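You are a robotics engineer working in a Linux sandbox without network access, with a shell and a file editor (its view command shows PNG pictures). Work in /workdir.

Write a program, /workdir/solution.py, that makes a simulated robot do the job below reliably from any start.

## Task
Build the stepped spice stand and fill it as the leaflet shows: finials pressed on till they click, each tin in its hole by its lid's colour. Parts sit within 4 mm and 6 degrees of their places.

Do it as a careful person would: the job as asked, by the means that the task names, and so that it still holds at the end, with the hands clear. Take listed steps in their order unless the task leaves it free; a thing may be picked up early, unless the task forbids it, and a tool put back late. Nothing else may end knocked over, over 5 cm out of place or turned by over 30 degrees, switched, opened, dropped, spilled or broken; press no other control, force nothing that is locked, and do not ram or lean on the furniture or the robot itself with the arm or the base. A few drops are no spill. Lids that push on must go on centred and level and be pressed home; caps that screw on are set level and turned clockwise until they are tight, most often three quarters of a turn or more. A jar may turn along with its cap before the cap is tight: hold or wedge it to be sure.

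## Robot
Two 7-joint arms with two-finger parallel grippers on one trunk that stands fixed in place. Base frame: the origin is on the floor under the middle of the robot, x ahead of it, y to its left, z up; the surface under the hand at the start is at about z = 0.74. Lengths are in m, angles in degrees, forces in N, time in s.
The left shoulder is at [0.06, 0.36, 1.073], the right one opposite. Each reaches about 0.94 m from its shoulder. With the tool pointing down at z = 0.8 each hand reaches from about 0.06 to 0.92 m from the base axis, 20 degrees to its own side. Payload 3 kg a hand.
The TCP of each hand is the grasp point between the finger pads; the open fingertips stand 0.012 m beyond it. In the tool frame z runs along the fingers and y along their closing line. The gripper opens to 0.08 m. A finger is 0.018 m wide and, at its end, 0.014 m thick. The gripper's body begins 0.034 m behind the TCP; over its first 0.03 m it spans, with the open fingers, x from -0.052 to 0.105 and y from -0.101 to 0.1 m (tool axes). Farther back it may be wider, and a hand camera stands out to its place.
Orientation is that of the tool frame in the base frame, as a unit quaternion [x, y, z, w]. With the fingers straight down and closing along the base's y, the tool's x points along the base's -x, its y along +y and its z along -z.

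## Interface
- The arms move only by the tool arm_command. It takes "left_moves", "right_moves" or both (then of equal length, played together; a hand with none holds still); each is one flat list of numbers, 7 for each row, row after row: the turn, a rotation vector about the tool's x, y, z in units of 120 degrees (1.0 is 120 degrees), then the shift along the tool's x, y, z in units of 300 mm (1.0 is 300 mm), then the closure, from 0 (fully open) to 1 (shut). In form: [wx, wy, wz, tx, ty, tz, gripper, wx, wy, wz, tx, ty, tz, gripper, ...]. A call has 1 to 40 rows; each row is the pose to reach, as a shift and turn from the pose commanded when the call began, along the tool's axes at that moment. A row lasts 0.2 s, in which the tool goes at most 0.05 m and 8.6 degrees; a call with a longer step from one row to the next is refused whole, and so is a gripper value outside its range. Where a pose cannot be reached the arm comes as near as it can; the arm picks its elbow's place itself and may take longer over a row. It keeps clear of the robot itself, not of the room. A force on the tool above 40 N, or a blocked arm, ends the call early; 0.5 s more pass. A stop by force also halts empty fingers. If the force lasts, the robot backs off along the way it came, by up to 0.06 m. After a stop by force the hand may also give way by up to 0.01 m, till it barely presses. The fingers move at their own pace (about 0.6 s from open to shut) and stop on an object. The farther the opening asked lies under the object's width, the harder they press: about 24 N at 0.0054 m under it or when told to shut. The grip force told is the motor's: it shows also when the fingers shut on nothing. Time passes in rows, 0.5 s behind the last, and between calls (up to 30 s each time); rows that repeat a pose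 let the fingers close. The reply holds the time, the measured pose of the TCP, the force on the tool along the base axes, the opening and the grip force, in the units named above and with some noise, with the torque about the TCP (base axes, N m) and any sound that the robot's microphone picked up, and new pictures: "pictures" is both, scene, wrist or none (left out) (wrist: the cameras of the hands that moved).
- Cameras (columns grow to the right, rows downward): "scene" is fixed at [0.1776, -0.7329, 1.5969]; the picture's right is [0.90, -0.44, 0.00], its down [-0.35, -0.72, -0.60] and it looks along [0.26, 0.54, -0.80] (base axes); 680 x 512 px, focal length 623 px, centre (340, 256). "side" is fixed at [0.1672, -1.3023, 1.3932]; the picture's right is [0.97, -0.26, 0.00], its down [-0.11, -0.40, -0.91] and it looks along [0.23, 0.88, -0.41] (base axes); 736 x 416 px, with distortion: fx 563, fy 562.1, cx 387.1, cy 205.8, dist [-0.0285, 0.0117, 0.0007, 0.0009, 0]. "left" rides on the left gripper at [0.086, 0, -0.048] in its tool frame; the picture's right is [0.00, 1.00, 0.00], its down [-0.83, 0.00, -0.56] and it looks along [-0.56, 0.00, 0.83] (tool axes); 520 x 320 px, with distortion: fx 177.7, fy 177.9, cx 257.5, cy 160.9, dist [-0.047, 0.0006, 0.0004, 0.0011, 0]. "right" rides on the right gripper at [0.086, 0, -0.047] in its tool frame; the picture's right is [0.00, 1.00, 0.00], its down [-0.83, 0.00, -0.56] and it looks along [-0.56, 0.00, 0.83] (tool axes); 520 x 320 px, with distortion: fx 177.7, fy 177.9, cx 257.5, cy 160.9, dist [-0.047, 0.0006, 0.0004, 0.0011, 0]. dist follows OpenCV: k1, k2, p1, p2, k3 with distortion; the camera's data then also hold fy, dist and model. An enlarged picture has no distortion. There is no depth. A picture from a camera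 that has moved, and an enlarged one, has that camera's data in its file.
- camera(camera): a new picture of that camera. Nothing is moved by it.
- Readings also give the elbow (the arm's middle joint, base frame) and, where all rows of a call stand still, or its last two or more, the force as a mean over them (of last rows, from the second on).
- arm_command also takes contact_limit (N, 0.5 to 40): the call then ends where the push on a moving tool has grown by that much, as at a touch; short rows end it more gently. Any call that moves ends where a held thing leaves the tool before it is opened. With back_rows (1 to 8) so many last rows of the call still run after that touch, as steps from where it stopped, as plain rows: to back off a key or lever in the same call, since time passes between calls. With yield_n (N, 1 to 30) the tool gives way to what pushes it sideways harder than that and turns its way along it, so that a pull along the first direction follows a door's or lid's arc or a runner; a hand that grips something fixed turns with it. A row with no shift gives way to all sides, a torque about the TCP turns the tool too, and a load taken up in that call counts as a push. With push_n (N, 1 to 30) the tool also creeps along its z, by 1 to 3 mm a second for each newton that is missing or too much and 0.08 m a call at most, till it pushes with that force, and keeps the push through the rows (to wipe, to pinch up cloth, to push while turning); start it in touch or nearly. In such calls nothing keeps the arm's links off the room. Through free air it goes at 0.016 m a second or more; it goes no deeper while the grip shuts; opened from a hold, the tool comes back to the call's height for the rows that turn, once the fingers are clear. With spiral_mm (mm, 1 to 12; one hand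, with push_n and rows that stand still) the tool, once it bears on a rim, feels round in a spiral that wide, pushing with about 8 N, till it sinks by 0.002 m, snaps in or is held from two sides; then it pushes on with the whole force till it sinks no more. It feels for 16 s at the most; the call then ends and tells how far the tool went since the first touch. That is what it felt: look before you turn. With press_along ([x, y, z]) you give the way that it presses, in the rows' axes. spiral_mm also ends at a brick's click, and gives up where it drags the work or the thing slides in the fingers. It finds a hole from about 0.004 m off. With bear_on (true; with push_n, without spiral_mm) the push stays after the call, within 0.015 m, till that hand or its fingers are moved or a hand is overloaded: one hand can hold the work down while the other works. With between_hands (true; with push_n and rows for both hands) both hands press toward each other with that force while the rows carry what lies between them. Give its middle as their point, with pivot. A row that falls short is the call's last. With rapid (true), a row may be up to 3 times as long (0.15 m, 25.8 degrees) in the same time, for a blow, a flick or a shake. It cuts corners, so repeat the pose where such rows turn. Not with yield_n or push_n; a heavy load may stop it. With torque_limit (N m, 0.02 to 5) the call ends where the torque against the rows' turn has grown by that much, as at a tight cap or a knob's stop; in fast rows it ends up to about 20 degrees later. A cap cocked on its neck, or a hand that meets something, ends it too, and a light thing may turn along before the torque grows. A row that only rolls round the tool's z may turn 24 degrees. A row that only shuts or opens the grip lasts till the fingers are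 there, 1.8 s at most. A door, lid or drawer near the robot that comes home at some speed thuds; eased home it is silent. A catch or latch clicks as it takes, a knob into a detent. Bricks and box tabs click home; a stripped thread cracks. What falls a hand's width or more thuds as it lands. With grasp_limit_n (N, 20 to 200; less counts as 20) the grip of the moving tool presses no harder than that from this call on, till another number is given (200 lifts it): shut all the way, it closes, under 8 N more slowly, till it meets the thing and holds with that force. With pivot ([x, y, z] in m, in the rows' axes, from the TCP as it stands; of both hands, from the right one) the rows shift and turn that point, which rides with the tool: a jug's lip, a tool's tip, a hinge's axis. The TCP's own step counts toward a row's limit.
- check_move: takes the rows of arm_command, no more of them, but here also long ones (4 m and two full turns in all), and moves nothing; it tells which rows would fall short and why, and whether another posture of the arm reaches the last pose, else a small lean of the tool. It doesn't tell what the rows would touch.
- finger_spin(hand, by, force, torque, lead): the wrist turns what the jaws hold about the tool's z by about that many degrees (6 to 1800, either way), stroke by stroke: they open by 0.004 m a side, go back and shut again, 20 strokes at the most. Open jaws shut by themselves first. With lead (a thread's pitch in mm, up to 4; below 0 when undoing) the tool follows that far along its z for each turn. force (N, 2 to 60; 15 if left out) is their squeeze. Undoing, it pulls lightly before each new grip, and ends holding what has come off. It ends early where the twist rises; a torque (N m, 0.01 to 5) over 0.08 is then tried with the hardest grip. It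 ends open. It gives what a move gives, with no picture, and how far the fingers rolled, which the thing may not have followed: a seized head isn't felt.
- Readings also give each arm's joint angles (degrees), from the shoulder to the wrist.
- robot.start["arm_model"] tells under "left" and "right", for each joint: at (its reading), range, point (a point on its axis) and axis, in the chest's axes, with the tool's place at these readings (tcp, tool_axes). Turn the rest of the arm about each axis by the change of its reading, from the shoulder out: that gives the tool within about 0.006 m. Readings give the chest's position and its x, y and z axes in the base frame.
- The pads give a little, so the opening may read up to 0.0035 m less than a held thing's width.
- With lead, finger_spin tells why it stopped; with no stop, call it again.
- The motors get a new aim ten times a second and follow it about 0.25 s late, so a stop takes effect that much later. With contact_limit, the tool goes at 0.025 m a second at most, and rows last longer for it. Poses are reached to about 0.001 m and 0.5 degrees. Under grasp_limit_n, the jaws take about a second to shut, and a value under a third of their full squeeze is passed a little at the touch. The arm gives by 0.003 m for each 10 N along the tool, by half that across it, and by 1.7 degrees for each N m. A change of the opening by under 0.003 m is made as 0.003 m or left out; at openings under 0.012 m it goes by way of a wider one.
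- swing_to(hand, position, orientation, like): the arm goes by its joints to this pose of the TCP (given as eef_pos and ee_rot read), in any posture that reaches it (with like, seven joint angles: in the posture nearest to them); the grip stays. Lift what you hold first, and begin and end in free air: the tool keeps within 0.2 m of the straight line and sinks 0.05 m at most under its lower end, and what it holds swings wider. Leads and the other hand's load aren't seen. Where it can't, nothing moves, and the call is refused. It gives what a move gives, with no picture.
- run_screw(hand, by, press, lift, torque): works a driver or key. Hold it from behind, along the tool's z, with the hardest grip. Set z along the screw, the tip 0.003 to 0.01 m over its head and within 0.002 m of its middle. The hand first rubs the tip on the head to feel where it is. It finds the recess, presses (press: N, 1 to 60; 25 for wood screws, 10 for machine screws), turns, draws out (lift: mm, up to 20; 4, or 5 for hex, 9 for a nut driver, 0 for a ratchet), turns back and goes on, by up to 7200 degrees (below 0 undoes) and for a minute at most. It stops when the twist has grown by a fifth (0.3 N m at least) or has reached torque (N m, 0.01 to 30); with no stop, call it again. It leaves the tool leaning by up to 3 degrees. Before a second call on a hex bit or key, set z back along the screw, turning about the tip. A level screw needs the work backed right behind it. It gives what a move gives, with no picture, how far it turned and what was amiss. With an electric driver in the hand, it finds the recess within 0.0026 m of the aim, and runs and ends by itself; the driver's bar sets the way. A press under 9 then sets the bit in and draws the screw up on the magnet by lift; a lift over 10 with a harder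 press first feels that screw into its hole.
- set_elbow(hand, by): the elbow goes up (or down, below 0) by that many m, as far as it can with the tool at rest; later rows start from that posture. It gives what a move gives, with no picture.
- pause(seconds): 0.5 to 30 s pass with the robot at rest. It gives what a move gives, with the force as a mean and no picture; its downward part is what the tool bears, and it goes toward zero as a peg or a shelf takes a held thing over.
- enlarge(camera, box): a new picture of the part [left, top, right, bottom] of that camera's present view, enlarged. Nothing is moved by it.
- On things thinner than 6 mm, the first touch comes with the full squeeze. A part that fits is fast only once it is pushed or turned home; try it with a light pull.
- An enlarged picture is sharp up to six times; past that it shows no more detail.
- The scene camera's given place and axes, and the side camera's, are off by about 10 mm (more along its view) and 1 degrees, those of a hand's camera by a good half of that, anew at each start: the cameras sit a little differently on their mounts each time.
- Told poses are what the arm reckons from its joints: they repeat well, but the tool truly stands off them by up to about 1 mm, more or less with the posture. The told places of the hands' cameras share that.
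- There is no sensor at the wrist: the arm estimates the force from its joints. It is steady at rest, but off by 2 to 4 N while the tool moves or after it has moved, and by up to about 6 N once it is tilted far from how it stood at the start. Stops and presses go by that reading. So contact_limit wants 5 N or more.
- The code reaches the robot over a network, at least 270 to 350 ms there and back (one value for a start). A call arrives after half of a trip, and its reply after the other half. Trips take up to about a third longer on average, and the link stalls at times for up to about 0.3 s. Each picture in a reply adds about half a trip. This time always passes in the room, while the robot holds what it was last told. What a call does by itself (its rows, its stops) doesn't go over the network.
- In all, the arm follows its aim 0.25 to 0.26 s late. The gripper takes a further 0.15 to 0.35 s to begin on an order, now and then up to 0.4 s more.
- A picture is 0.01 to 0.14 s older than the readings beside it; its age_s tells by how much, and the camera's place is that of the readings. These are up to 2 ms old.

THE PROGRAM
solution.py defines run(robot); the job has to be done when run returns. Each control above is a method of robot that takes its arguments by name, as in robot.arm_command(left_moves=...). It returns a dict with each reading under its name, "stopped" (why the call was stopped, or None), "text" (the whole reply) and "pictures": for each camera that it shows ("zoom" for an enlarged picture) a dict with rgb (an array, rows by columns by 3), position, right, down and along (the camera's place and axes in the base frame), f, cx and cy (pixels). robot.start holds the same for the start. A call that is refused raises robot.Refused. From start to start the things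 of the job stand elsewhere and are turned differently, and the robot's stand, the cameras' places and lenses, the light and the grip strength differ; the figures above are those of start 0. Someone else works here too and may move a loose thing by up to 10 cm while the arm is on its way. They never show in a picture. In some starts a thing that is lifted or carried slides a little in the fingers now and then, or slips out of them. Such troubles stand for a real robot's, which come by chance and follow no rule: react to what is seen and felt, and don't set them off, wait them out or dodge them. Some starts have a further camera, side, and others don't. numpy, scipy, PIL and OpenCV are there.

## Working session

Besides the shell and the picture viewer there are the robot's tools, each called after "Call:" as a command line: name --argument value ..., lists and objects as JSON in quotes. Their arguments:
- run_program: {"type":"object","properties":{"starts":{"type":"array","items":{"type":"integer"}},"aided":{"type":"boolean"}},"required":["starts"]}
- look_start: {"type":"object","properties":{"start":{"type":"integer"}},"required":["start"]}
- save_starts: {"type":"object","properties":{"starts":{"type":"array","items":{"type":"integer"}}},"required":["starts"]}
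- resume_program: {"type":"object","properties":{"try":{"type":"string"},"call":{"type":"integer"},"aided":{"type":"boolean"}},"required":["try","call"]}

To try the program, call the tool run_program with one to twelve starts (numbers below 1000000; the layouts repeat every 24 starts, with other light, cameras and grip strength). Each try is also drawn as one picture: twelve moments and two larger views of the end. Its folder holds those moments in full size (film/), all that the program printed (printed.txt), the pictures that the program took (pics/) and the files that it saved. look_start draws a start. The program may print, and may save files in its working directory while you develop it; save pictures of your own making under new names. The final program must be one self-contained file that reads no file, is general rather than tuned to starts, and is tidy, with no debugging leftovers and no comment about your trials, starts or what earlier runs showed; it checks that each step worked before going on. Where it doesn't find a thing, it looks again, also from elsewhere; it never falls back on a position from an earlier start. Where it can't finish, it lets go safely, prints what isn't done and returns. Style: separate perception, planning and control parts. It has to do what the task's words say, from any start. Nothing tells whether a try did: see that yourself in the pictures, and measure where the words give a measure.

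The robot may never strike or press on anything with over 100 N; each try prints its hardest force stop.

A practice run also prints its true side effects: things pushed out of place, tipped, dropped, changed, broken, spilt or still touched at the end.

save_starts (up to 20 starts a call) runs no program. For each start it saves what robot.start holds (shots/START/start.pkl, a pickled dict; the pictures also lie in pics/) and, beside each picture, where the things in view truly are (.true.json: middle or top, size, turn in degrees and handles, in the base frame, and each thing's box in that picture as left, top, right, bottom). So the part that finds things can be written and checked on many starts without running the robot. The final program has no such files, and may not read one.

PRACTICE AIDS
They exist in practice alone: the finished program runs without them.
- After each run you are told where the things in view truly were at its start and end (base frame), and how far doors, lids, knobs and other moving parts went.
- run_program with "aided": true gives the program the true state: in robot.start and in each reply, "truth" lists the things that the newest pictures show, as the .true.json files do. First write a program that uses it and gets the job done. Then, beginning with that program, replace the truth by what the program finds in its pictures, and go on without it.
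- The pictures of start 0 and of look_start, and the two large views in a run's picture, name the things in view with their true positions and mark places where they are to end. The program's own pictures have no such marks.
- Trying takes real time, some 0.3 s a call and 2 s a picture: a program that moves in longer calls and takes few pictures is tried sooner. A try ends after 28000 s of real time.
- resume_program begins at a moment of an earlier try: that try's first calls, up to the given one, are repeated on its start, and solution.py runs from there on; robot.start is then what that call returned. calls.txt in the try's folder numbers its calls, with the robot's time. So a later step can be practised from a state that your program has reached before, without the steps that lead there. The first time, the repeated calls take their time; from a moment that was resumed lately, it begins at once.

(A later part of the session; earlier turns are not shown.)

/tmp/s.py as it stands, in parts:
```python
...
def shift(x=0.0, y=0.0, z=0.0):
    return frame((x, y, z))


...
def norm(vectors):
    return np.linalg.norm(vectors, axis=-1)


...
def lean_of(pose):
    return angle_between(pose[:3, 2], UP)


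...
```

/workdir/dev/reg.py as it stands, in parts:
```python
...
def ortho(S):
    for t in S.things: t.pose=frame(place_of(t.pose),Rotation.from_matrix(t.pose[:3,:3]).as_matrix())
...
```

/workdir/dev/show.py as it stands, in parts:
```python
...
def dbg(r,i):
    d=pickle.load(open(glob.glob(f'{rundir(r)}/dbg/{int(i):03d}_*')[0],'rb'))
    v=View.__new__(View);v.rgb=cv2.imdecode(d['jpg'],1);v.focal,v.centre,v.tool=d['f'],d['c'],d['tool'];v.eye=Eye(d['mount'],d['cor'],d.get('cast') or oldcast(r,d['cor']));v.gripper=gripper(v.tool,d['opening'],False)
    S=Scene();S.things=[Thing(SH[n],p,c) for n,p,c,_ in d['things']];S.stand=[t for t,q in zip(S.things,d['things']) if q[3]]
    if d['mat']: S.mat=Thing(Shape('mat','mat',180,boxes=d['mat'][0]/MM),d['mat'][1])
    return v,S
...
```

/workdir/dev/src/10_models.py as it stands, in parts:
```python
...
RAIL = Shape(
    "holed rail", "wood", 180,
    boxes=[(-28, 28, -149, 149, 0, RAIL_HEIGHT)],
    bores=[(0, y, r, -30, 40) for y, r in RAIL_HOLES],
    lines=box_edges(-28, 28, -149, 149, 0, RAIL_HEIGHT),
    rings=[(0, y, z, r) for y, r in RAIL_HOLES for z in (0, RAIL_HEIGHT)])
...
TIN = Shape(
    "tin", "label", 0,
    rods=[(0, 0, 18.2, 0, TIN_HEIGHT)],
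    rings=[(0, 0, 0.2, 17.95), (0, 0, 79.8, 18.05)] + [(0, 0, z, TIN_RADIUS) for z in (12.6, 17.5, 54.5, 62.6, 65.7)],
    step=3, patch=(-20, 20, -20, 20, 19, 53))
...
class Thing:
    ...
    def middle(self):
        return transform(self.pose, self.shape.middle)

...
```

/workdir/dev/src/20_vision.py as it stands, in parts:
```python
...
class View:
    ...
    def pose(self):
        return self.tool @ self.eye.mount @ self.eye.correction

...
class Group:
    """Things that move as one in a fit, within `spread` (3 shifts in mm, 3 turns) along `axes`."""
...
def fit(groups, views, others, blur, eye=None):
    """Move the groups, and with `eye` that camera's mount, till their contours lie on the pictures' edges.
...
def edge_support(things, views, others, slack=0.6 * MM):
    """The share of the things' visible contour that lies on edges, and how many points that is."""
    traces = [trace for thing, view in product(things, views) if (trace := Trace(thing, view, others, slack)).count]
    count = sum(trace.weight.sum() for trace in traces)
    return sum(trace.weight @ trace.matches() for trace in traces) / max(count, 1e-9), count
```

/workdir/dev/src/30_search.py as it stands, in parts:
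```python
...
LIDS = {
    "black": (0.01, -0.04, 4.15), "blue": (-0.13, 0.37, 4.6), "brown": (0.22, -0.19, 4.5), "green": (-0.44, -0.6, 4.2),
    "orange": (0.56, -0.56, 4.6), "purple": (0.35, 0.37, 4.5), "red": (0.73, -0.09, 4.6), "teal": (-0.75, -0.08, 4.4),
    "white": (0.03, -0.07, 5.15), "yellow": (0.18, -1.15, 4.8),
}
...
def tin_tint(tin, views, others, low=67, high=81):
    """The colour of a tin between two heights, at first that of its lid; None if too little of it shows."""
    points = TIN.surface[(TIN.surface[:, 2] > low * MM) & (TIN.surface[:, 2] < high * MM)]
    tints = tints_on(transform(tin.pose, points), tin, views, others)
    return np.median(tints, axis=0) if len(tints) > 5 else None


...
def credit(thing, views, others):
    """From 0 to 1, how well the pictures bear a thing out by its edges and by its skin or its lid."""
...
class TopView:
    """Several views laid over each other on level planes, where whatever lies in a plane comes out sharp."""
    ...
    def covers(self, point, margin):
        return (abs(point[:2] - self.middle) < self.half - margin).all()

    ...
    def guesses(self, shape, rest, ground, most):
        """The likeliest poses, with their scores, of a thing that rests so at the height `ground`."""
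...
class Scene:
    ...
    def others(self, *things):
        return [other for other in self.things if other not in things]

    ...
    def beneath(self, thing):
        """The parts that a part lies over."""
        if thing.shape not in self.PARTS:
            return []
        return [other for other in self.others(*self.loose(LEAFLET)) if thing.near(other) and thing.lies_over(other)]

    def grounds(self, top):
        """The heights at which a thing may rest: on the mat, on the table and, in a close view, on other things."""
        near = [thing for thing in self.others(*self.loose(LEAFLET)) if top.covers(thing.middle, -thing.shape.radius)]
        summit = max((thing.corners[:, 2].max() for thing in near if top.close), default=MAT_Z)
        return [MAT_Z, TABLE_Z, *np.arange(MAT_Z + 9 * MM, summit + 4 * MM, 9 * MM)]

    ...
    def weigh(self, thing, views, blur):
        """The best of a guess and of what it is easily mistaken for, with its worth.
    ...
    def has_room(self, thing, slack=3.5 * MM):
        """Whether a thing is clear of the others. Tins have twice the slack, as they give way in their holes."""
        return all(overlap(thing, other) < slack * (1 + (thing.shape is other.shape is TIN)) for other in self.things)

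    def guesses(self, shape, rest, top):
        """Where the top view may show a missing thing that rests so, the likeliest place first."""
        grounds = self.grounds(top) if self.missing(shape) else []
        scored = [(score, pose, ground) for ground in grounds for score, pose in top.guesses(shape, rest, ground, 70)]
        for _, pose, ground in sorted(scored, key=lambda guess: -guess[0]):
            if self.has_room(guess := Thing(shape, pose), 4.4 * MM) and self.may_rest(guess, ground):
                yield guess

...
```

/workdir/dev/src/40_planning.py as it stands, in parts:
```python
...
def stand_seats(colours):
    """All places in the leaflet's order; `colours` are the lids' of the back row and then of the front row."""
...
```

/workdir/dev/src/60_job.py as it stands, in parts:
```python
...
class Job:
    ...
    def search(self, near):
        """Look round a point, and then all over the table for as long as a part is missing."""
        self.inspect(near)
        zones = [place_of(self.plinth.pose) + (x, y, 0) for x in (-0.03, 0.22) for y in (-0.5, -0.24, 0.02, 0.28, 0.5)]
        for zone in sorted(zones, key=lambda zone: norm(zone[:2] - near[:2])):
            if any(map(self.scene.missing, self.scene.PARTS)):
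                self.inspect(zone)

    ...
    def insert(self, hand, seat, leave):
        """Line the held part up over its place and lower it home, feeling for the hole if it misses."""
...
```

```bash
cd /workdir/dev; cat src/50_control.py; cat src/20_vision.py
```

```text
# ======================================================================================
# Control: one hand and its camera
# ======================================================================================

class Trouble(Exception):
    """A step did not work; `place` is where to look for what went wrong."""

    def __init__(self, text, place=None):
        super().__init__(text)
        self.place = place


@dataclass
class Load:
    """A held thing, its pose in the tool frame, its width between the pads, and the pose it was taken from.

    clings: it has stayed on a finger when the hand opened.
    """
    thing: Thing
    pose: np.ndarray
    width: float
    origin: np.ndarray
    clings: bool = False


class Aim:
    """The pose last commanded, from which all moves count.

    No reading tells it and every landing scatters round it, so a Kalman filter estimates it from the landings.
    """
    SCATTER = np.diag(1 / stiffness((0.4, 0.4, 0.5, 0.25, 0.25, 0.25)))

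    def __init__(self, pose):
        self.pose, self.doubt = pose, 9 * self.SCATTER

    def move_to(self, pose):
        carry = np.eye(6)
        carry[:3, 3:] = np.cross(place_of(pose) - place_of(self.pose), np.eye(3))
        self.pose, self.doubt = pose, carry @ self.doubt @ carry.T + 0.03 * self.SCATTER

    def learn(self, landing):
        miss = np.r_[place_of(landing) - place_of(self.pose), np.radians(turn_vector(landing @ inverse(self.pose)))]
        gain = self.doubt @ np.linalg.inv(self.doubt + self.SCATTER)
        step = small_motion(gain @ miss)
        self.pose = frame(place_of(self.pose) + place_of(step), step[:3, :3] @ self.pose[:3, :3])
        self.doubt = self.doubt - gain @ self.doubt


class Hand:
    """One arm with its gripper and camera."""

    FULL_OPENING, ROWS = 0.08, 20

    def __init__(self, robot, name):
        self.robot, self.name, self.arm = robot, name, Arm(name, robot.start["chest position"])
        self.load, self.closure, self.clicked = None, 0.0, False
        self.read(robot.start)
        self.posture = [float(angle) for angle in robot.start[f"{name}_joint angles"]]
        self.aim, self.lens = Aim(self.pose), robot.start["pictures"][name]
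        self.eye = Eye(inverse(self.pose) @ camera_pose(self.lens))

    def read(self, reply):
        self.pose = frame(reply[f"{self.name}_eef_pos"], Rotation.from_quat(reply[f"{self.name}_ee_rot"]).as_matrix())
        self.opening = reply[f"{self.name}_gripper_width"]
        if self.load:
            self.load.thing.pose = self.pose @ self.load.pose

    def poses_along(self, corners, stride, twist):
        """Poses from the aim along straight lines between the corners, in steps no longer than these."""
        poses = [self.aim.pose]
        for corner in corners:
            poses += self.arm.way(poses[-1], corner, stride, twist)
        return poses[1:]

    def moves(self, poses):
        """The poses as the robot takes them: as rows that count from the aim, and may turn past half a circle."""
        rows, spin = [], np.zeros(3)
        for step in (inverse(self.aim.pose) @ pose for pose in poses):
            short = turn_vector(step)
            spin = min(short, short - 360 * unit(short), key=lambda vector: norm(vector - spin))
            rows += [*spin / 120, *place_of(step) / 0.3, self.closure]
        return {f"{self.name}_moves": [float(number) for number in rows]}

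    def reaches(self, corners):
        """Whether the arm would get round the corners from its present posture; nothing moves."""
        try:
            return "fall short" not in self.robot.check_move(**self.moves(self.poses_along(corners, 0.2, 35)))["text"]
        except self.robot.Refused:  # too long to be checked
            return True

    def follow(self, poses, **options):
        """Pass through the poses, a row each. Returns the last reply; it tells if the way was cut short."""
        for first in range(0, len(poses), self.ROWS):
            part = poses[first:first + self.ROWS]
            try:
                reply = self.robot.arm_command(**self.moves(part), **options)
            except self.robot.Refused as refusal:
                raise Trouble(f"a move was refused: {refusal}", place_of(self.pose)) from refusal
            self.read(reply)
            self.clicked |= any(sound in str(reply.get("heard", "")) for sound in ("snap", "click"))
            self.aim.move_to(part[-1])
            distance, angle = pose_gap(self.pose, part[-1])
            if reply["stopped"] or "push_n" in options or distance > 8 * MM or angle > 4:
                self.aim = Aim(self.pose)
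                break
        if self.load and self.opening < self.load.width - 6 * MM:
            raise Trouble(f"the {self.load.thing.name} slipped out of the fingers", self.load.thing.middle)
        return reply

    def travel(self, corners, stride=45 * MM):
        """Move through free air, along straight lines between the corners."""
        poses = self.poses_along(corners, min(stride, 35 * MM) if self.load else stride, 8)
        stopped = self.follow(poses + poses[-1:])["stopped"]
        distance, angle = pose_gap(self.pose, corners[-1])
        if stopped:
            raise Trouble(f"the {self.name} hand was stopped: {stopped}", place_of(self.pose))
        if distance > 8 * MM or angle > 4:
            self.untangle()
            raise Trouble(f"the {self.name} arm fell short", place_of(corners[-1]))
        self.aim.learn(self.pose)

    def untangle(self):
        """Lift the hand as far as it goes, and swing the arm by its joints into a posture like its first."""
        for _ in range(5):
            self.follow([shift(z=min(30 * MM, 1.1 - self.pose[2, 3])) @ self.pose])
        goal = self.arm.at_ease
        with suppress(self.robot.Refused):
            self.read(self.robot.swing_to(hand=self.name, position=place_of(goal).tolist(), like=self.posture,
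                                          orientation=Rotation.from_matrix(goal[:3, :3]).as_quat().tolist()))
        self.aim = Aim(self.pose)

    def creep(self, corners, stride, limit):
        """Move slowly along straight lines between the corners, and stop at a push of `limit`."""
        return self.follow(self.poses_along(corners, stride, 2), contact_limit=limit)

    def feel_in(self):
        """Push lightly and, if the held part doesn't sink, feel round for the hole that it has just missed."""
        height = self.pose[2, 3]
        way = {"press_along": (-self.aim.pose[2, :3]).tolist()} if lean_of(self.pose @ FINGERS_DOWN) > 10 else {}
        self.follow([self.aim.pose] * 4, push_n=8, **way)
        if self.pose[2, 3] > height - 3 * MM:
            self.follow([self.aim.pose] * 3, push_n=9, spiral_mm=3, **way)

    def set_opening(self, width):
        self.closure = float(np.clip(1 - width / self.FULL_OPENING, 0, 1))
        self.follow([self.aim.pose] * 2)

    def grip(self, load):
        """Shut the fingers, and tell whether they have the thing between them."""
        self.set_opening(0.0)
        self.load = load if -5 * MM < self.opening - load.width < 3 * MM else None
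        return self.load is load

    def look(self, points):
        """An enlarged picture of the part of the camera's view in which the points lie."""
        local = transform(inverse(self.pose @ self.eye.mount @ self.eye.correction), points)
        slopes = local[:, :2] / np.maximum(local[:, 2:], 0.01)
        r = np.minimum(norm(slopes), 2.2)[:, None]
        k1, k2 = self.lens["dist"][:2]
        bent = unit(slopes) * r * (1 + k1 * r ** 2 + k2 * r ** 4)
        pixels = bent * self.lens["f"] + (self.lens["cx"], self.lens["cy"])
        size = np.array(self.lens["rgb"].shape[1::-1])
        low = np.clip(pixels.min(axis=0), 0, size - 20)
        high = np.clip(pixels.max(axis=0), low + 20, size)
        picture = self.robot.enlarge(camera=self.name, box=[int(n) for n in (*low, *high)])["pictures"]["zoom"]
        view = View(picture, self.eye, self.opening)
        if self.load:
            self.load.thing.pose = view.tool @ self.load.pose
        return view

    def stance_to_see(self, camera, heading, tilt):
        """The tool pose that puts the camera at a point, or as near to it as the arm reaches."""
        pose = tool_pose((0, 0, 0), heading, tilt)
        pose = frame(camera - place_of(pose @ self.eye.mount)) @ pose
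        while self.arm.stretch(pose) > 0.68:
            pose = shift(*0.01 * unit(self.arm.shoulder - place_of(pose))[:2]) @ pose
        return pose

# ======================================================================================
# Perception: pictures, and fitting models to their edges
# ======================================================================================

def camera_pose(picture):
    axes = np.column_stack([picture["right"], picture["down"], picture["along"]])
    return frame(picture["position"], Rotation.from_matrix(axes).as_matrix())


@dataclass(eq=False)
class Eye:
    """A hand's camera: its told mount, how its true mount differs from that, and its colour cast."""
    mount: np.ndarray
    correction: np.ndarray = field(default_factory=frame)
    cast: tuple = (0.0, 0.0, 0.0)

    def tint(self, rgb):
        """Colours as (red over green, blue over green, brightness), all logarithms, with the cast taken out."""
        logs = np.log(np.concatenate([rgb, rgb.mean(axis=-1, keepdims=True)], axis=-1) + 6)
        return logs[..., [0, 2, 3]] - logs[..., 1:2] * np.float32([1, 1, 0]) - np.float32(self.cast)


class View:
    """An enlarged picture from a hand's camera."""

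    def __init__(self, picture, eye, opening):
        self.rgb, self.eye = picture["rgb"], eye
        self.focal, self.centre = picture["f"], np.array([picture["cx"], picture["cy"]]) - 0.5
        self.tool = camera_pose(picture) @ inverse(eye.mount)
        self.gripper = gripper(self.tool, opening, whole=False)

    @property
    def pose(self):
        return self.tool @ self.eye.mount @ self.eye.correction

    @cached_property
    def smooth(self):
        return cv2.GaussianBlur(self.rgb, (0, 0), 0.7)

    @cached_property
    def coarse(self):
        return cv2.GaussianBlur(self.smooth, (0, 0), self.focal / 400)

    @cached_property
    def slopes(self):
        """The change of colour from column to column and from row to row, in 64ths."""
        smooth = cv2.GaussianBlur(np.float32(self.rgb), (0, 0), 0.7)
        return [np.int16(cv2.Sobel(smooth, -1, dx, 1 - dx, ksize=3, scale=8)) for dx in (1, 0)]

    @cached_property
    def grain(self):
        """The slope from which on a change of colour counts as an edge."""
        return max(128.0, 1.5 * float(np.median(np.hypot(*map(norm, self.slopes)))))

    def project(self, points):
        """Pixels and depths of points, and which of them fall into the picture."""
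        local = transform(inverse(self.pose), points)
        depth = np.maximum(local[..., 2], 0.01)
        pixels = self.focal * local[..., :2] / depth[..., None] + self.centre
        within = (pixels > 3).all(axis=-1) & (pixels < np.array(self.rgb.shape[1::-1]) - 4).all(axis=-1)
        return pixels, depth, within & (local[..., 2] > 0.01)

    def sees(self, points, thing, others):
        """Which of a thing's points are in the picture and not hidden by it, by others or by the hand."""
        seen, eye = self.project(points)[2], place_of(self.pose)
        blockers = [(thing, 0.3 * MM), (self.gripper, -1.5 * MM)] + [(other, 0.1 * MM) for other in others]
        sight = thing.middle - eye
        for rank, (blocker, shrink) in enumerate(blockers):
            offset = blocker.middle - eye
            miss = norm(offset - np.clip(offset @ sight / (sight @ sight), 0, 1) * sight)
            if seen.any() and miss < blocker.shape.radius + thing.shape.radius and (rank == 0 or blocker is not thing):
                seen[seen] = ~blocker.hides(points[seen], eye, shrink)
        return seen

    def mask(self, things):
        """The pixels that the hand and the things' boxes cover."""
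        mask = np.zeros(self.rgb.shape[:2], np.uint8)
        for thing in [self.gripper, *things]:
            for box in thing.shape.boxes:
                corners = np.array(list(product(*(box.reshape(3, 2) + (-2 * MM, 2 * MM)))))
                pixels = self.project(transform(thing.pose, corners))[0]
                cv2.fillConvexPoly(mask, cv2.convexHull(pixels.round().astype(np.int32)), 255)
        return mask

    @staticmethod
    def sample(image, pixels):
        grid = np.atleast_3d(pixels) if pixels.ndim == 3 else pixels[None]
        values = cv2.remap(image, grid.astype(np.float32), None, cv2.INTER_LINEAR, borderMode=cv2.BORDER_REPLICATE)
        return np.float32(values if pixels.ndim == 3 else values[0])

    def edges_across(self, pixels, normals, reach):
        """Offsets and strengths (0 to 1) of the edges that cross each normal within `reach` pixels."""
        step = 0.5 if reach < 8 else 1.0
        offsets = step * np.arange(-int(reach / step) - 2, int(reach / step) + 3)
        ways = np.c_[-normals[:, 1], normals[:, 0]]
        line = pixels[:, None] + offsets[:, None] * normals[:, None]
        lines = [line + k * ways[:, None] for k in (-1.5, 0, 1.5)]
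        gx, gy = (sum(self.sample(slope, line) for line in lines) / 3 for slope in self.slopes)
        across = norm(gx * normals[:, 0, None, None] + gy * normals[:, 1, None, None])
        along = norm(gx * ways[:, 0, None, None] + gy * ways[:, 1, None, None])
        before, here, after = across[:, :-2], across[:, 1:-1], across[:, 2:]
        peak = (here > before) & (here >= after)
        bend = np.minimum(before - 2 * here + after, -1e-6)
        place = offsets[1:-1] + step * np.clip(0.5 * (before - after) / bend, -1, 1)
        sharp = np.maximum(here - 1.5 * along[:, 1:-1], 0)
        strongest = cv2.dilate(here, np.ones((1, int(6 / step) + 1), np.uint8)) + 1e-6
        return place, peak * sharp ** 2 / (sharp ** 2 + self.grain ** 2) * np.minimum(2 * here / strongest, 1) ** 2


class Trace:
    """A thing's visible contour in one view, with the picture's edges near it."""

    def __init__(self, thing, view, others, blur):
        points, ways = thing.shape.contour(transform(inverse(thing.pose), place_of(view.pose)))
        points, ways = transform(thing.pose, points), ways @ thing.pose[:3, :3].T
        pixels, depth, _ = view.project(points)
        strides = (view.project(points + 0.1 * MM * ways)[0] - pixels) * thing.shape.step / (0.1 * MM)
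        seen = view.sees(points, thing, others)
        self.view, self.points, self.count = view, points[seen], int(seen.sum())
        if self.count:
            self.normals = unit(strides[seen]) @ [[0, 1], [-1, 0]]
            self.weight = np.minimum(norm(strides[seen]) / 3, 1)
            self.blur = np.clip(blur * view.focal / depth[seen], 0.6, 30)
            self.offsets, self.strengths = view.edges_across(pixels[seen], self.normals, 2.5 * self.blur.max())

    def rates(self):
        """How far each point moves along its normal, in pixels, for a metre along the base's axes."""
        pose = self.view.pose
        local = transform(inverse(pose), self.points)
        rates = np.c_[self.normals, -(self.normals * local[:, :2]).sum(axis=1) / local[:, 2]]
        return (rates * self.view.focal / local[:, 2:]) @ pose[:3, :3].T

    def jacobian(self, axes):
        """Pixel motion for a shift along and a turn (radians) about the given axes."""
        rates = self.rates()
        return np.c_[rates @ axes[:3, :3], np.cross(self.points - place_of(axes), rates) @ axes[:3, :3]]

    def pull(self, moved):
        """Where the nearby edges draw each point, and how firmly, once the points have moved so far."""
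        share = self.strengths * np.exp(-0.5 * ((self.offsets - moved[:, None]) / self.blur[:, None]) ** 2)
        total = share.sum(axis=1) + 1e-9
        return (share * self.offsets).sum(axis=1) / total, self.weight * total / (total + 0.15) / (2 * self.blur) ** 2

    def matches(self):
        return (self.strengths * (np.abs(self.offsets) < np.maximum(self.blur, 1.2)[:, None])).max(axis=1)


@dataclass
class Group:
    """Things that move as one in a fit, within `spread` (3 shifts in mm, 3 turns) along `axes`."""
    things: list
    spread: tuple
    axes: np.ndarray = None


def stiffness(spread):
    return 1 / np.r_[np.array(spread[:3]) * MM, np.radians(spread[3:])] ** 2


def small_motion(twist):
    return frame(twist[:3]) @ turn(*np.degrees(twist[3:]))


def fit(groups, views, others, blur, eye=None):
    """Move the groups, and with `eye` that camera's mount, till their contours lie on the pictures' edges.

    `blur` is about how far off they may be; it is narrowed step by step.
    """
    members = [thing for group in groups for thing in group.things]
    scene = members + [other for other in others if other not in members]
    axes = [frame(group.things[0].middle) if group.axes is None else group.axes for group in groups]
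    springs = np.concatenate([stiffness(group.spread) for group in groups] + [stiffness((6, 6, 12, 1, 1, 1))])
    total = np.zeros(len(springs))
    for width in np.r_[np.geomspace(blur, 0.25 * MM, 2 + int(np.log(blur / (0.25 * MM)) / 0.55)), 0.2 * MM]:
        traces, rows = [], []
        for k, group in enumerate(groups):
            for thing, view in product(group.things, views):
                trace = Trace(thing, view, scene, width)
                if trace.count:
                    row = np.zeros((trace.count, len(springs)))
                    row[:, 6 * k:6 * k + 6] = trace.jacobian(axes[k])
                    if view.eye is eye:
                        row[:, -6:] = -trace.jacobian(view.pose)
                    traces.append(trace)
                    rows.append(row)
        step = np.zeros(len(springs))
        for _ in range(5):
            matrix, vector = np.diag(springs), -springs * total
            for trace, row in zip(traces, rows):
                target, firmness = trace.pull(row @ step)
                matrix = matrix + row.T @ (row * firmness[:, None])
                vector = vector + row.T @ (target * firmness)
            step = np.linalg.solve(matrix, vector)
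        total += step
        for k, group in enumerate(groups):
            motion = small_motion(step[6 * k:6 * k + 6])
            for thing in group.things:
                thing.pose = axes[k] @ motion @ inverse(axes[k]) @ thing.pose
            axes[k] = frame(place_of(axes[k] @ motion), axes[k][:3, :3])
        if eye:
            eye.correction = eye.correction @ small_motion(step[-6:])


def edge_support(things, views, others, slack=0.6 * MM):
    """The share of the things' visible contour that lies on edges, and how many points that is."""
    traces = [trace for thing, view in product(things, views) if (trace := Trace(thing, view, others, slack)).count]
    count = sum(trace.weight.sum() for trace in traces)
    return sum(trace.weight @ trace.matches() for trace in traces) / max(count, 1e-9), count
```

```bash
cd /workdir/dev; cat build.sh; cat e9.py; cat resume.py; cat x_go.py; cat sub.py; cat trace.py
```

```text
#!/bin/sh
# build.sh [extra files]: dev build with trace; build.sh final: clean build
cd /workdir/dev
if [ "$1" = final ]; then cat src/*.py > ../solution.py; else cat src/*.py trace.py "$@" > ../solution.py; fi
python3 -m py_compile ../solution.py && wc -l ../solution.py


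# ---- experiment: let go of things while they are carried, then let the job recover ----
_st=int(os.getcwd().split('start')[-1].split('_')[0]);_rng=np.random.default_rng([_st,SALT])
_P={SIDE:.3,RISER:.3,RAIL:.3,FINIAL:.2,TIN:.15};_done=set();_ins=Job.insert
def _dropping(s,hand,seat,leave):
    if seat.name not in _done:
        _done.add(seat.name)
        if _rng.random()<_P[seat.shape]:
            end=shift(z=seat.entry+25*MM if seat.shape is not RISER else .09)@leave;C=Clearance(s.scene,hand.load.thing)
            way=hand.poses_along(C.route(hand.arm,hand.pose,end,hand.opening,hand.load),.035,8)
            k=int(_rng.uniform(.1,.9)*len(way));first=max(0,k-8)
            if first: hand.follow(way[:first])
            part=way[first:k+3];m=hand.moves(part);rows=np.reshape(m[hand.name+'_moves'],(-1,7));rows[k-first:,6]=max(0,1-(hand.load.width+.008)/.08)
            hand.read(hand.robot.arm_command(**{hand.name+'_moves':rows.ravel().tolist()}));hand.aim=Aim(hand.pose)
            say('DROP',seat.name,k,len(way),'over plinth',(hand.load.thing.middle-place_of(s.plinth.pose))*1e3)
            hand.set_opening(0.)
    return _ins(s,hand,seat,leave)
Job.insert=_dropping


def restore(robot,run,i,extra=()):
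    """a Job in the state of dbg picture i of a run"""
    import glob
    d=pickle.load(open(glob.glob(f'/workdir/runs/{run}/dbg/{i:03d}_*')[0],'rb'));st=int(run.split('start')[1].split('_')[0])
    s0=pickle.load(open(f'/workdir/shots/{st}/start.pkl','rb'));sp=Spy(robot);sp.start=s0;j=_J[0]=Job(sp)
    now=sp.pause(seconds=.5)
    for n,h in j.hands.items():
        h.read(now);h.aim=Aim(h.pose);h.closure=1-h.opening/.08
        if 'casts' in d: h.eye.cast=d['casts'][n]
        if 'eyes' in d: h.eye.mount,h.eye.correction=d['eyes'][n]
        elif np.allclose(h.eye.mount,d['mount'],atol=1e-6): h.eye.correction=d['cor']
    j.out={n for n,h in j.hands.items() if abs(h.pose[1,3])<.5 or h.pose[2,3]<1.05}
    S=j.scene;S.things=[Thing(SH[n],p,c) for n,p,c,_ in d['things']];S.stand=[t for t in S.things if t.shape is PLINTH]
    S.mat=Thing(Shape('mat','mat',180,boxes=d['mat'][0]/MM),d['mat'][1]);j.seats=stand_seats(list(LIDS))
    for seat in j.seats:
        for t in S.loose(seat.shape):
            if norm(place_of(t.pose)-place_of(j.plinth.pose@seat.pose))<.004: seat.thing=t;S.stand.append(t)
    return j


# ---- experiment: go on from a slip; CASES: start -> (run, dbg id of the trouble, seats to fill) ----
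def run(robot):
    st=int(os.getcwd().split('start')[-1].split('_')[0]);r,i,upto=CASES[st]
    j=restore(robot,r,i);S=j.scene
    for t in S.things: t.pose=frame(place_of(t.pose),Rotation.from_matrix(t.pose[:3,:3]).as_matrix())
    t=max(S.loose(*S.PARTS),key=lambda t:t.middle[2]);S.things.remove(t)
    if upto: j.seats=[s for s in j.seats if s.name in upto or s.thing]
    j.survey=lambda:j.inspect(t.middle)
    if upto and st==0: S.KIT={**S.KIT,TIN:9}
    if 'riser' in upto: j.check_tins=lambda:0
    try: j.run()
    except Exception as e: say(traceback.format_exc());print('EXC',repr(e))
def sub(f,a,b,n=1):
    f=f if '/' in f or f.endswith('.py') else __import__('glob').glob(f'/workdir/dev/src/{f}*')[0]
    s=open(f).read();assert a in s,(f,a);open(f,'w').write(s.replace(a,b,n))
def cut(f,a,b,new):
    """replace from a up to (not including) b"""
    f=f if '/' in f or f.endswith('.py') else __import__('glob').glob(f'/workdir/dev/src/{f}*')[0]
    s=open(f).read();i=s.index(a);j=s.index(b,i) if b else len(s);open(f,'w').write(s[:i]+new+s[j:])


# ---- development trace (not part of the final file) ----
import pickle, time, traceback, os
np.set_printoptions(precision=2,suppress=True,linewidth=200)
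_log=open('trace.txt','w');_T=[0.0];_N=[0,0];_J=[None]
def say(*a): print(f'{_T[0]:6.1f} c{_N[0]}',*a,file=_log,flush=True)
def tw(T): return np.r_[place_of(T)*1e3,turn_vector(T)]
class Spy:
    def __init__(s,r): s.r=r;s.start=r.start;s.Refused=r.Refused
    def __getattr__(s,n):
        def f(**k):
            d=getattr(s.r,n)(**k);_N[0]+=1;_T[0]=d.get('t',_T[0])
            if n=='check_move':
                if 'short' in d['text']: say('   check',d['text'][-200:])
            elif n!='enlarge':
                a=k.get('hand') or('left' if 'left_moves' in k else 'right');m=k.get(a+'_moves',[0]*7)
                extra=[l for l in d['text'].splitlines() if not l.startswith(("t:","left_","right_","chest")) and "joints allow" not in l]
                say('  ',n[:3],a[0],len(m)//7,(np.array(m[-4:-1])*300).round(1),{x:y for x,y in k.items() if 'moves' not in x} or '','->',np.array(d.get(a+'_eef_pos',[0]))*1e3,'F',d.get(a+'_wrist_force'),'w',d.get(a+'_gripper_width'),d.get(a+'_grip_force'),'q',[round(x) for x in d.get(a+'_joint angles',[])],*[l.replace('the force on the tool changed by as much as was asked','LIM').split('; the commanded')[0] for l in extra])
            return d
        return f
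SH={s.name:s for s in(PLINTH,SIDE,RISER,RAIL,FINIAL,TIN,LEAFLET)}
_V=[]
def snap(tag,views=None):
    """save the newest view with the present beliefs"""
    j=_J[0];os.makedirs('dbg',exist_ok=True)
    for v in views or _V[-1:]:
        _N[1]+=1
        pickle.dump(dict(jpg=cv2.imencode('.png',v.rgb)[1],f=v.focal,c=v.centre,tool=v.tool,mount=v.eye.mount,cor=v.eye.correction,cast=v.eye.cast,casts={n:h.eye.cast for n,h in j.hands.items()},opening=v.opening,things=[(t.shape.name,t.pose,t.colour,t in j.scene.stand) for t in j.scene.things],eyes={n:(h.eye.mount,h.eye.correction) for n,h in j.hands.items()},out=j.out,mat=j.scene.mat and (j.scene.mat.shape.boxes,j.scene.mat.pose)),open(f'dbg/{_N[1]:03d}_{tag}.pkl','wb'))
def hook(cls,name,after=None,before=None):
    f=getattr(cls,name)
    def g(s,*a,**k):
        b=before(s,*a) if before else None
        try: r=f(s,*a,**k)
        except Trouble as e:
            if not hasattr(e,'told'): e.told=1;say('TROUBLE',name,e);snap('trouble')
            raise
        if after: after(s,r,b,*a)
        return r
    setattr(cls,name,g)
def _look(s,v,b,*a): v.opening=s.opening;_V.append(v);del _V[:-30]
hook(Hand,'look',_look)
def _survey(s,r,b):
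    say('SURVEY',{sh.name:s.scene.missing(sh) for sh in s.scene.KIT if s.scene.missing(sh)},*[np.r_[tw(h.eye.correction),h.eye.cast[:2]] for h in s.hands.values()],'cpu',round(time.process_time()));snap('survey',_V)
hook(Job,'survey',_survey)
def _off(s,seat,t):
    g=seat.goal(s.plinth);return tw(inverse(g)@nearest_alike(t.pose,t.shape,g))
def _last(t): return _V[-2:] if t.shape.high[1]>.1 else _V[-1:]
def _sight(s,r,b,hand,seat,*a):
    t=hand.load.thing;g=seat.goal(s.plinth)
    say('sight',seat.name,'slid',tw(hand.load.pose@inverse(b[0])),'stand',tw(inverse(b[1])@s.plinth.pose)[[0,1,2,5]],'goal',tw(inverse(b[2])@g)[[0,1,2,5]],'off',_off(s,seat,t),'cr',round(credit(t,_last(t),s.scene.things),2),round(edge_support(s.scene.stand,_last(t),s.scene.things)[0],2),f'#{_N[1]+1}');snap('sight',_last(t))
hook(Job,'sight',_sight,lambda s,h,seat,*a:(h.load.pose,s.plinth.pose,seat.goal(s.plinth)))
def _take(s,r,b,plan,*a):
    t=plan.thing;say('TOOK',t.name,'moved',tw(inverse(b)@t.pose),'cr',round(credit(t,_last(t),s.scene.things),2),tin_tint(t,_V[-1:],s.scene.things) if t.shape is TIN else '',f'#{_N[1]+1}');snap('take',_last(t))
hook(Job,'take',_take,lambda s,p,*a:(say('TAKE',p.thing.name,p.arm.name,round(p.cost,1),place_of(p.grip.pose)*1e3,'at',p.thing.middle*1e3,'lean',round(lean_of(p.thing.pose)),*[round(heading_of(x@FINGERS_DOWN)) for x in(p.take,p.leave)]),p.thing.pose)[1])
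def _seated(s,r,b,hand,seat,t):
    say('SEATED',seat.name,r,_off(s,seat,t),round(credit(t,_last(t),s.scene.things),2),f'#{_N[1]+1}','cpu',round(time.process_time()));snap('seated',_last(t))
hook(Job,'seated',_seated)
_S=[None]
hook(Job,'insert',lambda s,r,b,hand,seat,*a:say('INSERTED',seat.name,_off(s,seat,hand.load.thing)),lambda s,h,seat,*a:_S.__setitem__(0,seat))
hook(Hand,'feel_in',lambda h,r,b,*a:say('FELT',_S[0].name,b,'->',_off(_J[0],_S[0],h.load.thing)),lambda h,*a:_off(_J[0],_S[0],h.load.thing))
def _insp(s,r,b,spot):
    say('INSPECT',np.array(spot[:2]),'gone',[t.name for t in b if t not in s.scene.things],'new',[(t.name,(t.middle*1e3).round().tolist(),round(lean_of(t.pose))) for t in s.scene.things if t not in b],'missing',{sh.name:s.scene.missing(sh) for sh in s.scene.KIT if s.scene.missing(sh)},f'#{_N[1]+1}');snap('inspect',_V[-3:])
hook(Job,'inspect',_insp,lambda s,*a:list(s.scene.things))
hook(Job,'press',lambda s,r,b,h,*a:say('PRESSED',h.clicked));hook(Job,'bring');hook(Job,'rehearse',lambda s,r,b,p:r or say('SHUNNED',p.thing.name,p.arm.name,len(p.arm.shunned),tw(p.take),tw(p.leave)));hook(Hand,'untangle',lambda h,*a:say('UNTANGLED',tw(h.pose)));hook(Job,'check_tins',lambda s,*a:say('CHECK',np.array([credit(x.thing,_V[-3:],s.scene.things) for x in s.seats[9:] if x.thing]),np.array([norm(_off(s,x,x.thing)[:3]) for x in s.seats[9:] if x.thing]).round(1)));hook(Job,'roll',lambda s,r,b,p:say('ROLLED',p.thing.name,p.arm.name,tw(p.take),tw(p.leave)[:3]));hook(Job,'set_down',lambda s,*a:say('SETDOWN'))
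def run(robot):
    j=_J[0]=Job(Spy(robot))
    try: j.run()
    except Exception as e: say(traceback.format_exc());print('EXC',repr(e))
    say('END',sum(s.thing is not None for s in j.seats));print('seated',sum(s.thing is not None for s in j.seats),'t',_T[0],'cpu',round(time.process_time()))
```

```bash
cd /workdir/dev; cat show.py; cat reg.py; grep -n "INSPECT\|TROUBLE\|DROP" ../runs/044_start8/trace.txt | cut -c1-220 | head -40
```

```text
"""show.py run ids... : overlay of saved beliefs"""
from off import *
SH={s.name:s for s in(PLINTH,SIDE,RISER,RAIL,FINIAL,TIN,LEAFLET)}
def rundir(r): return sorted(glob.glob(f'/workdir/runs/{r}' if '_' in str(r) else f'/workdir/runs/*_start{r}'))[-1]
_C={}
def oldcast(r,cor):
    """casts for runs saved before they were measured"""
    if r not in _C:
        _C[r]=[];ids=sorted(int(p.split('/')[-1][:3]) for p in glob.glob(f'{rundir(r)}/dbg/*survey*'));G={}
        for i in ids: v,S=dbg(r,i);G.setdefault(v.eye.correction.tobytes(),[]).append(v)
        _C[r]=[(V[0].eye.correction,colour_cast(S.stand[0],V)) for V in G.values()]
    return next((c for k,c in _C[r] if np.allclose(k,cor)),(0.,0.,0.))
def dbg(r,i):
    d=pickle.load(open(glob.glob(f'{rundir(r)}/dbg/{int(i):03d}_*')[0],'rb'))
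    v=View.__new__(View);v.rgb=cv2.imdecode(d['jpg'],1);v.focal,v.centre,v.tool=d['f'],d['c'],d['tool'];v.eye=Eye(d['mount'],d['cor'],d.get('cast') or oldcast(r,d['cor']));v.gripper=gripper(v.tool,d['opening'],False)
    S=Scene();S.things=[Thing(SH[n],p,c) for n,p,c,_ in d['things']];S.stand=[t for t,q in zip(S.things,d['things']) if q[3]]
    if d['mat']: S.mat=Thing(Shape('mat','mat',180,boxes=d['mat'][0]/MM),d['mat'][1])
    return v,S
if __name__=='__main__':
    ims=[];r=sys.argv[1];args=sys.argv[2:]
    for a in args:
        if ':' in a: r,a=a.split(':')
        v,S=dbg(r,a.rstrip('r'));im=draw(v,[] if a.endswith('r') else S.things,1.5 if len(args)<5 else 1);cv2.putText(im,f'{r}:{a}',(4,14),0,.5,(255,255,0));ims.append(im)
    mont(ims,2 if len(args)<5 else 3,'/tmp/a.png')
"""reg.py out [pattern] : redo saved inspections in which something was missing"""
from show import *
import re,os,ast
def ortho(S):
    for t in S.things: t.pose=frame(place_of(t.pose),Rotation.from_matrix(t.pose[:3,:3]).as_matrix())
def cases(pat):
    for d in sorted(sum((glob.glob('/workdir/runs/'+p) for p in pat.split(',')),[])):
        if not os.path.exists(d+'/trace.txt'): continue
        blank=0
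        for l in open(d+'/trace.txt'):
            m=re.search(r'INSPECT \[(.*?)\] gone (\[.*?\]) new (\[.*\]) missing (\{.*\}) #(\d+)',l)
            if not m: continue
            new=ast.literal_eval(m[3]);miss=ast.literal_eval(m[4]);blank=0 if new or not miss else blank+1
            if new or (miss and blank<=1): yield os.path.basename(d),int(m[5]),np.array(m[1].split(),float),new,miss
def redo(run,i,spot,new):
    V=[dbg(run,k)[0] for k in range(i,i+3)];S=dbg(run,i)[1];ortho(S)
    for n,p,_ in new: S.things.remove(min((t for t in S.things if t.name==n),key=lambda t:norm(t.middle*1e3-p)))
    b=list(S.things);top=TopView(V,spot,(0.19,0.22))
    for sh in S.KIT: S.find(sh,top)
    S.name_tins(V)
    return V,S,[t for t in S.things if t not in b]
if __name__=='__main__':
    C=list(cases(sys.argv[2]));k,n=map(int,sys.argv[3].split('/')) if len(sys.argv)>3 else (0,1)
    with open(sys.argv[1],'w') as f:
        for run,i,spot,new,miss in C[k::n]:
            t0=time.time();V,S,got=redo(run,i,spot,new)
            same=len(got)==len(new) and all(any(t.name==a and norm(t.middle*1e3-p)<4 for a,p,_ in new) for t in got)
            print(run,i,'same' if same else 'DIFF',f'{time.time()-t0:.0f}s',[(t.name,(t.middle*1e3).round().tolist(),round(lean_of(t.pose)),round(float(credit(t,V,S.things)),2)) for t in got],'' if same else ('was',new),miss or '',file=f,flush=True)
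42: 132.2 c60 TROUBLE insert the stepped side slipped out of the fingers
46: 138.9 c66 INSPECT [ 0.42 -0.31] gone [] new [('stepped side', [423.0, -340.0, 799.0], 0)] missing {} #26
224: 448.2 c253 TROUBLE insert the teal tin slipped out of the fingers
228: 456.3 c259 INSPECT [ 0.56 -0.12] gone [] new [('teal tin', [576.0, -59.0, 791.0], 0)] missing {} #88
296: 588.7 c327 DROP black tin 10 12 over plinth [-30.19  -0.83 134.22]
298: 590.9 c328 TROUBLE bring the black tin slipped out of the fingers
302: 600.5 c334 INSPECT [ 0.4  -0.09] gone [] new [] missing {'tin': 1} #109
306: 625.2 c340 INSPECT [ 0.4  -0.07] gone [] new [] missing {'tin': 1} #112
311: 652.5 c347 INSPECT [ 0.4  -0.33] gone [] new [] missing {'tin': 1} #115
315: 675.5 c353 INSPECT [ 0.65 -0.07] gone [] new [] missing {'tin': 1} #118
320: 705.1 c360 INSPECT [0.4  0.19] gone [] new [] missing {'tin': 1} #121
325: 728.6 c367 INSPECT [ 0.65 -0.33] gone [] new [] missing {'tin': 1} #124
330: 750.7 c374 INSPECT [0.65 0.19] gone [] new [] missing {'tin': 1} #127
335: 772.0 c381 INSPECT [ 0.4  -0.59] gone [] new [] missing {'tin': 1} #130
340: 786.5 c388 INSPECT [0.4  0.41] gone [] new [] missing {'tin': 1} #133
345: 804.6 c395 INSPECT [ 0.65 -0.59] gone [] new [] missing {'tin': 1} #136
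350: 817.2 c402 INSPECT [0.65 0.41] gone [] new [] missing {'tin': 1} #139
354: 837.2 c408 INSPECT [ 0.43 -0.09] gone [] new [] missing {'tin': 1} #142
358: 857.0 c414 INSPECT [ 0.4  -0.07] gone [] new [] missing {'tin': 1} #145
362: 877.8 c420 INSPECT [ 0.65 -0.07] gone [] new [] missing {'tin': 1} #148
367: 901.9 c427 INSPECT [ 0.4  -0.33] gone [] new [] missing {'tin': 1} #151
372: 926.0 c434 INSPECT [0.4  0.19] gone [] new [] missing {'tin': 1} #154
377: 947.5 c441 INSPECT [ 0.65 -0.33] gone [] new [] missing {'tin': 1} #157
382: 971.2 c448 INSPECT [0.65 0.19] gone [] new [] missing {'tin': 1} #160
387: 993.6 c455 INSPECT [ 0.4  -0.59] gone [] new [] missing {'tin': 1} #163
392:1009.4 c462 INSPECT [0.4  0.41] gone [] new [] missing {'tin': 1} #166
397:1027.8 c469 INSPECT [ 0.65 -0.59] gone [] new [] missing {'tin': 1} #169
402:1041.1 c476 INSPECT [0.65 0.41] gone [] new [] missing {'tin': 1} #172
436:1121.6 c512 INSPECT [ 0.43 -0.09] gone [] new [] missing {'tin': 1} #183
441:1146.4 c518 INSPECT [ 0.43 -0.09] gone [] new [] missing {'tin': 1} #186
445:1170.0 c524 INSPECT [ 0.4  -0.07] gone [] new [] missing {'tin': 1} #189
449:1196.9 c530 INSPECT [ 0.65 -0.07] gone [] new [] missing {'tin': 1} #192
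454:1224.0 c537 INSPECT [ 0.4  -0.33] gone [] new [] missing {'tin': 1} #195
459:1251.2 c544 INSPECT [0.4  0.19] gone [] new [] missing {'tin': 1} #198
464:1274.0 c551 INSPECT [ 0.65 -0.33] gone [] new [] missing {'tin': 1} #201
469:1297.4 c558 INSPECT [0.65 0.19] gone [] new [] missing {'tin': 1} #204
474:1316.4 c565 INSPECT [ 0.4  -0.59] gone [] new [] missing {'tin': 1} #207
479:1331.8 c572 INSPECT [0.4  0.41] gone [] new [] missing {'tin': 1} #210
484:1345.9 c579 INSPECT [ 0.65 -0.59] gone [] new [] missing {'tin': 1} #213
489:1358.9 c586 INSPECT [0.65 0.41] gone [] new [] missing {'tin': 1} #216
```

```bash
cd /workdir/dev; cat > /tmp/b1.py <<'EOF'
import sys;sys.path.insert(0,'/workdir/dev')
from reg import *
run='044_start8'
for i,spot in ((109,(0.4,-0.09)),(112,(0.4,-0.07)),(142,(0.43,-0.09)),(183,(0.43,-0.09))):
    V=[dbg(run,k)[0] for k in range(i,i+3)];S=dbg(run,i)[1];ortho(S)
    g=Thing(TIN,S.stand[0].pose@shift(-.031,0,.020))
    top=TopView(V,spot,(0.19,0.22))
    print(i,'grounds',np.round(S.grounds(top),3))
    n=0
    for q in S.guesses(TIN,0,top):
        if norm(q.middle[:2]-g.middle[:2])<.02: 
            w,t=S.weigh(q,V,.003);print('  guess',n,(q.middle*1e3).round(),round(w,2),(t.middle*1e3).round(),S.has_room(t))
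        n+=1
    w,t=S.weigh(g,V,.003);print(' seat',n,(g.middle*1e3).round(),round(w,2),(t.middle*1e3).round(),lean_of(t.pose),S.has_room(t),[x.name for x in S.beneath(t)],credit(t,V,S.things),edge_support([t],V,S.things),edge_support([t],V,[]),tin_tint(t,V,S.things))
EOF
OMP_NUM_THREADS=1 python3 /tmp/b1.py
```

```text
109 grounds [0.752 0.74  0.761 0.77  0.779 0.788 0.797 0.806 0.815 0.824 0.833 0.842 0.851 0.86  0.869 0.878 0.887]
  guess 0 [395. -90. 810.] 0.5 [400. -89. 810.] False
  guess 3 [393. -87. 819.] 0.5 [400. -89. 810.] False
  guess 11 [400. -90. 837.] 0.2 [396. -90. 832.] True
  guess 16 [400. -90. 828.] 0.48 [400. -89. 814.] False
  guess 33 [400. -90. 846.] 0.15 [397. -90. 850.] True
 seat 87 [396. -91. 811.] 0.49 [400. -89. 810.] 7.510757975866978 False ['plinth', 'holed rail'] 0.6106357952826261 (np.float64(0.6106357952826261), np.float64(312.1099221617311)) (np.float64(0.4696378995470627), np.float64(475.0381865871801)) [ 0.094 -0.121  3.892]
112 grounds [0.752 0.74  0.761 0.77  0.779 0.788 0.797 0.806 0.815 0.824 0.833 0.842 0.851 0.86  0.869 0.878 0.887]
  guess 0 [395. -90. 810.] 0.5 [399. -93. 807.] False
  guess 1 [395. -90. 819.] 0.44 [397. -90. 812.] True
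  guess 14 [400. -87. 837.] 0.35 [395. -89. 828.] True
  guess 20 [400. -87. 828.] 0.35 [395. -89. 828.] True
  guess 30 [400. -85. 855.] 0.25 [397. -88. 859.] True
  guess 40 [400. -85. 846.] 0.19 [398. -88. 841.] True
  guess 44 [378. -97. 846.] 0.08 [378. -92. 850.] True
 seat 98 [396. -91. 811.] 0.5 [399. -92. 807.] 5.7113282978229565 False ['plinth', 'holed rail'] 0.6303271301712461 (np.float64(0.6318769487426642), np.float64(305.6252022387674)) (np.float64(0.4785662268590345), np.float64(468.8734586420466)) [ 0.07  -0.106  4.244]
142 grounds [0.752 0.74  0.761 0.77  0.779 0.788 0.797 0.806 0.815 0.824 0.833 0.842 0.851 0.86  0.869 0.878 0.887]
  guess 0 [395. -90. 810.] 0.42 [398. -91. 808.] False
  guess 1 [395. -90. 819.] 0.44 [397. -92. 808.] False
  guess 13 [403. -90. 828.] 0.3 [396. -89. 829.] True
  guess 28 [403. -90. 837.] 0.3 [396. -89. 830.] True
  guess 66 [ 385. -105.  846.] 0.09 [ 387. -103.  847.] False
  guess 78 [405. -90. 846.] 0.16 [400. -89. 854.] True
 seat 96 [396. -91. 811.] 0.43 [398. -91. 808.] 4.037538659171445 False ['plinth', 'holed rail'] 0.5331507070657114 (np.float64(0.6109758783935275), np.float64(316.4195553296228)) (np.float64(0.4507425693622432), np.float64(487.68044536566254)) [ 0.074 -0.092  4.229]
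183 grounds [0.752 0.74  0.761 0.77  0.779 0.788 0.797 0.806 0.815 0.824 0.833 0.842 0.851 0.86  0.869 0.878 0.887]
  guess 0 [395. -90. 810.] 0.34 [398. -90. 811.] True
  guess 1 [395. -90. 819.] 0.34 [398. -90. 811.] True
  guess 8 [398. -92. 828.] 0.36 [397. -91. 814.] True
  guess 17 [398. -90. 837.] 0.24 [397. -90. 829.] True
  guess 45 [398. -87. 846.] 0.24 [397. -90. 829.] True
  guess 90 [ 388. -105.  846.] 0.11 [ 385. -107.  849.] True
 seat 93 [396. -91. 811.] 0.34 [398. -90. 811.] 3.814053048096171 True ['plinth', 'holed rail'] 0.42313732096361223 (np.float64(0.5953956944729291), np.float64(319.47127916268823)) (np.float64(0.47702821351174146), np.float64(491.56495039778684)) [ 0.066 -0.097  4.122]
```

```bash
cd /workdir/dev; nproc; cat > /tmp/b2.py <<'EOF'
import sys;sys.path.insert(0,'/workdir/dev')
from reg import *
import glob,re,os
k,n=map(int,sys.argv[1].split('/'))
C=[]
for d in sorted(glob.glob('/workdir/runs/04[0-4]_*')):
    if not os.path.exists(d+'/trace.txt'): continue
    c=0
    for l in open(d+'/trace.txt'):
        m=re.search(r'INSPECT \[(.*?)\] gone.* #(\d+)',l)
        if m:
            spot=np.array(m[1].split(),float);C.append((os.path.basename(d),int(m[2]),spot))
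seen={}
for run,i,spot in C[k::n]:
    try: S=dbg(run,i)[1]
    except Exception: continue
    ortho(S)
    if norm(S.stand[0].middle[:2]-spot)>.16 or sum(t.shape is RAIL for t in S.stand)<2: continue
    seen[run]=seen.get(run,0)+1
    if seen[run]>2: continue
    V=[dbg(run,j)[0] for j in range(i,i+3)];top=TopView(V,spot,(0.19,0.22))
    out=[]
    for seat in stand_seats(list(LIDS))[9:]:
        g=Thing(TIN,S.stand[0].pose@seat.pose)
        if not top.covers(g.middle,.03): continue
        there=[t for t in S.things if t.shape is TIN and norm(t.middle-g.middle)<.008]
        O=S.others(*there)
        fit([Group([g],(1,1,.7,.5,.5,.5))],V,O,.002)
        print(run,i,seat.point,'FULL' if there else 'EMPTY',round(float(credit(g,V,O)),2),flush=True)
EOF
for k in 0 1 2 3; do OMP_NUM_THREADS=1 python3 /tmp/b2.py $k/4 > /tmp/b2_$k.txt 2>&1 & done; wait; cat /tmp/b2_?.txt | awk '{print $(NF-1), int($NF*10)/10}' | sort | uniq -c; grep -h EMPTY /tmp/b2_?.txt | sort -k7 -n -r | head -12;  grep -h FULL /tmp/b2_?.txt | sort -k7 -n | head -8
```

```text
2
     48 EMPTY 0
      5 EMPTY 0.1
      1 EMPTY 0.2
      1 EMPTY 0.3
      2 EMPTY 0.4
      4 EMPTY 0.5
      1 FULL 0
      5 FULL 0.1
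     13 FULL 0.2
     29 FULL 0.3
     38 FULL 0.4
     45 FULL 0.5
    105 FULL 0.6
    129 FULL 0.7
    115 FULL 0.8
      9 FULL 0.9
044_start8 145 (-31, 0, 20) EMPTY 0.57
044_start8 142 (-31, 0, 20) EMPTY 0.54
044_start8 109 (-31, 0, 20) EMPTY 0.52
044_start8 112 (-31, 0, 20) EMPTY 0.51
044_start8 219 (-31, 0, 20) EMPTY 0.49
044_start8 183 (-31, 0, 20) EMPTY 0.43
040_start0 1 (-31, -102, 20) EMPTY 0.32
041_start64 88 (-31, 0, 20) EMPTY 0.24
041_start63 93 (31, -102, 55) EMPTY 0.15
041_start64 88 (-31, 51, 20) EMPTY 0.14
044_start8 142 (-31, -51, 20) EMPTY 0.13
041_start64 88 (-31, -51, 20) EMPTY 0.11
041_start59 115 (-31, 51, 20) FULL 0.09
041_start59 115 (-31, 102, 20) FULL 0.13
041_start67 109 (-31, 51, 20) FULL 0.16
041_start61 110 (-31, 51, 20) FULL 0.18
041_start63 93 (31, 0, 55) FULL 0.18
041_start67 109 (-31, 102, 20) FULL 0.18
044_start8 183 (-31, 51, 20) FULL 0.2
043_start76 110 (-31, 102, 20) FULL 0.21
```

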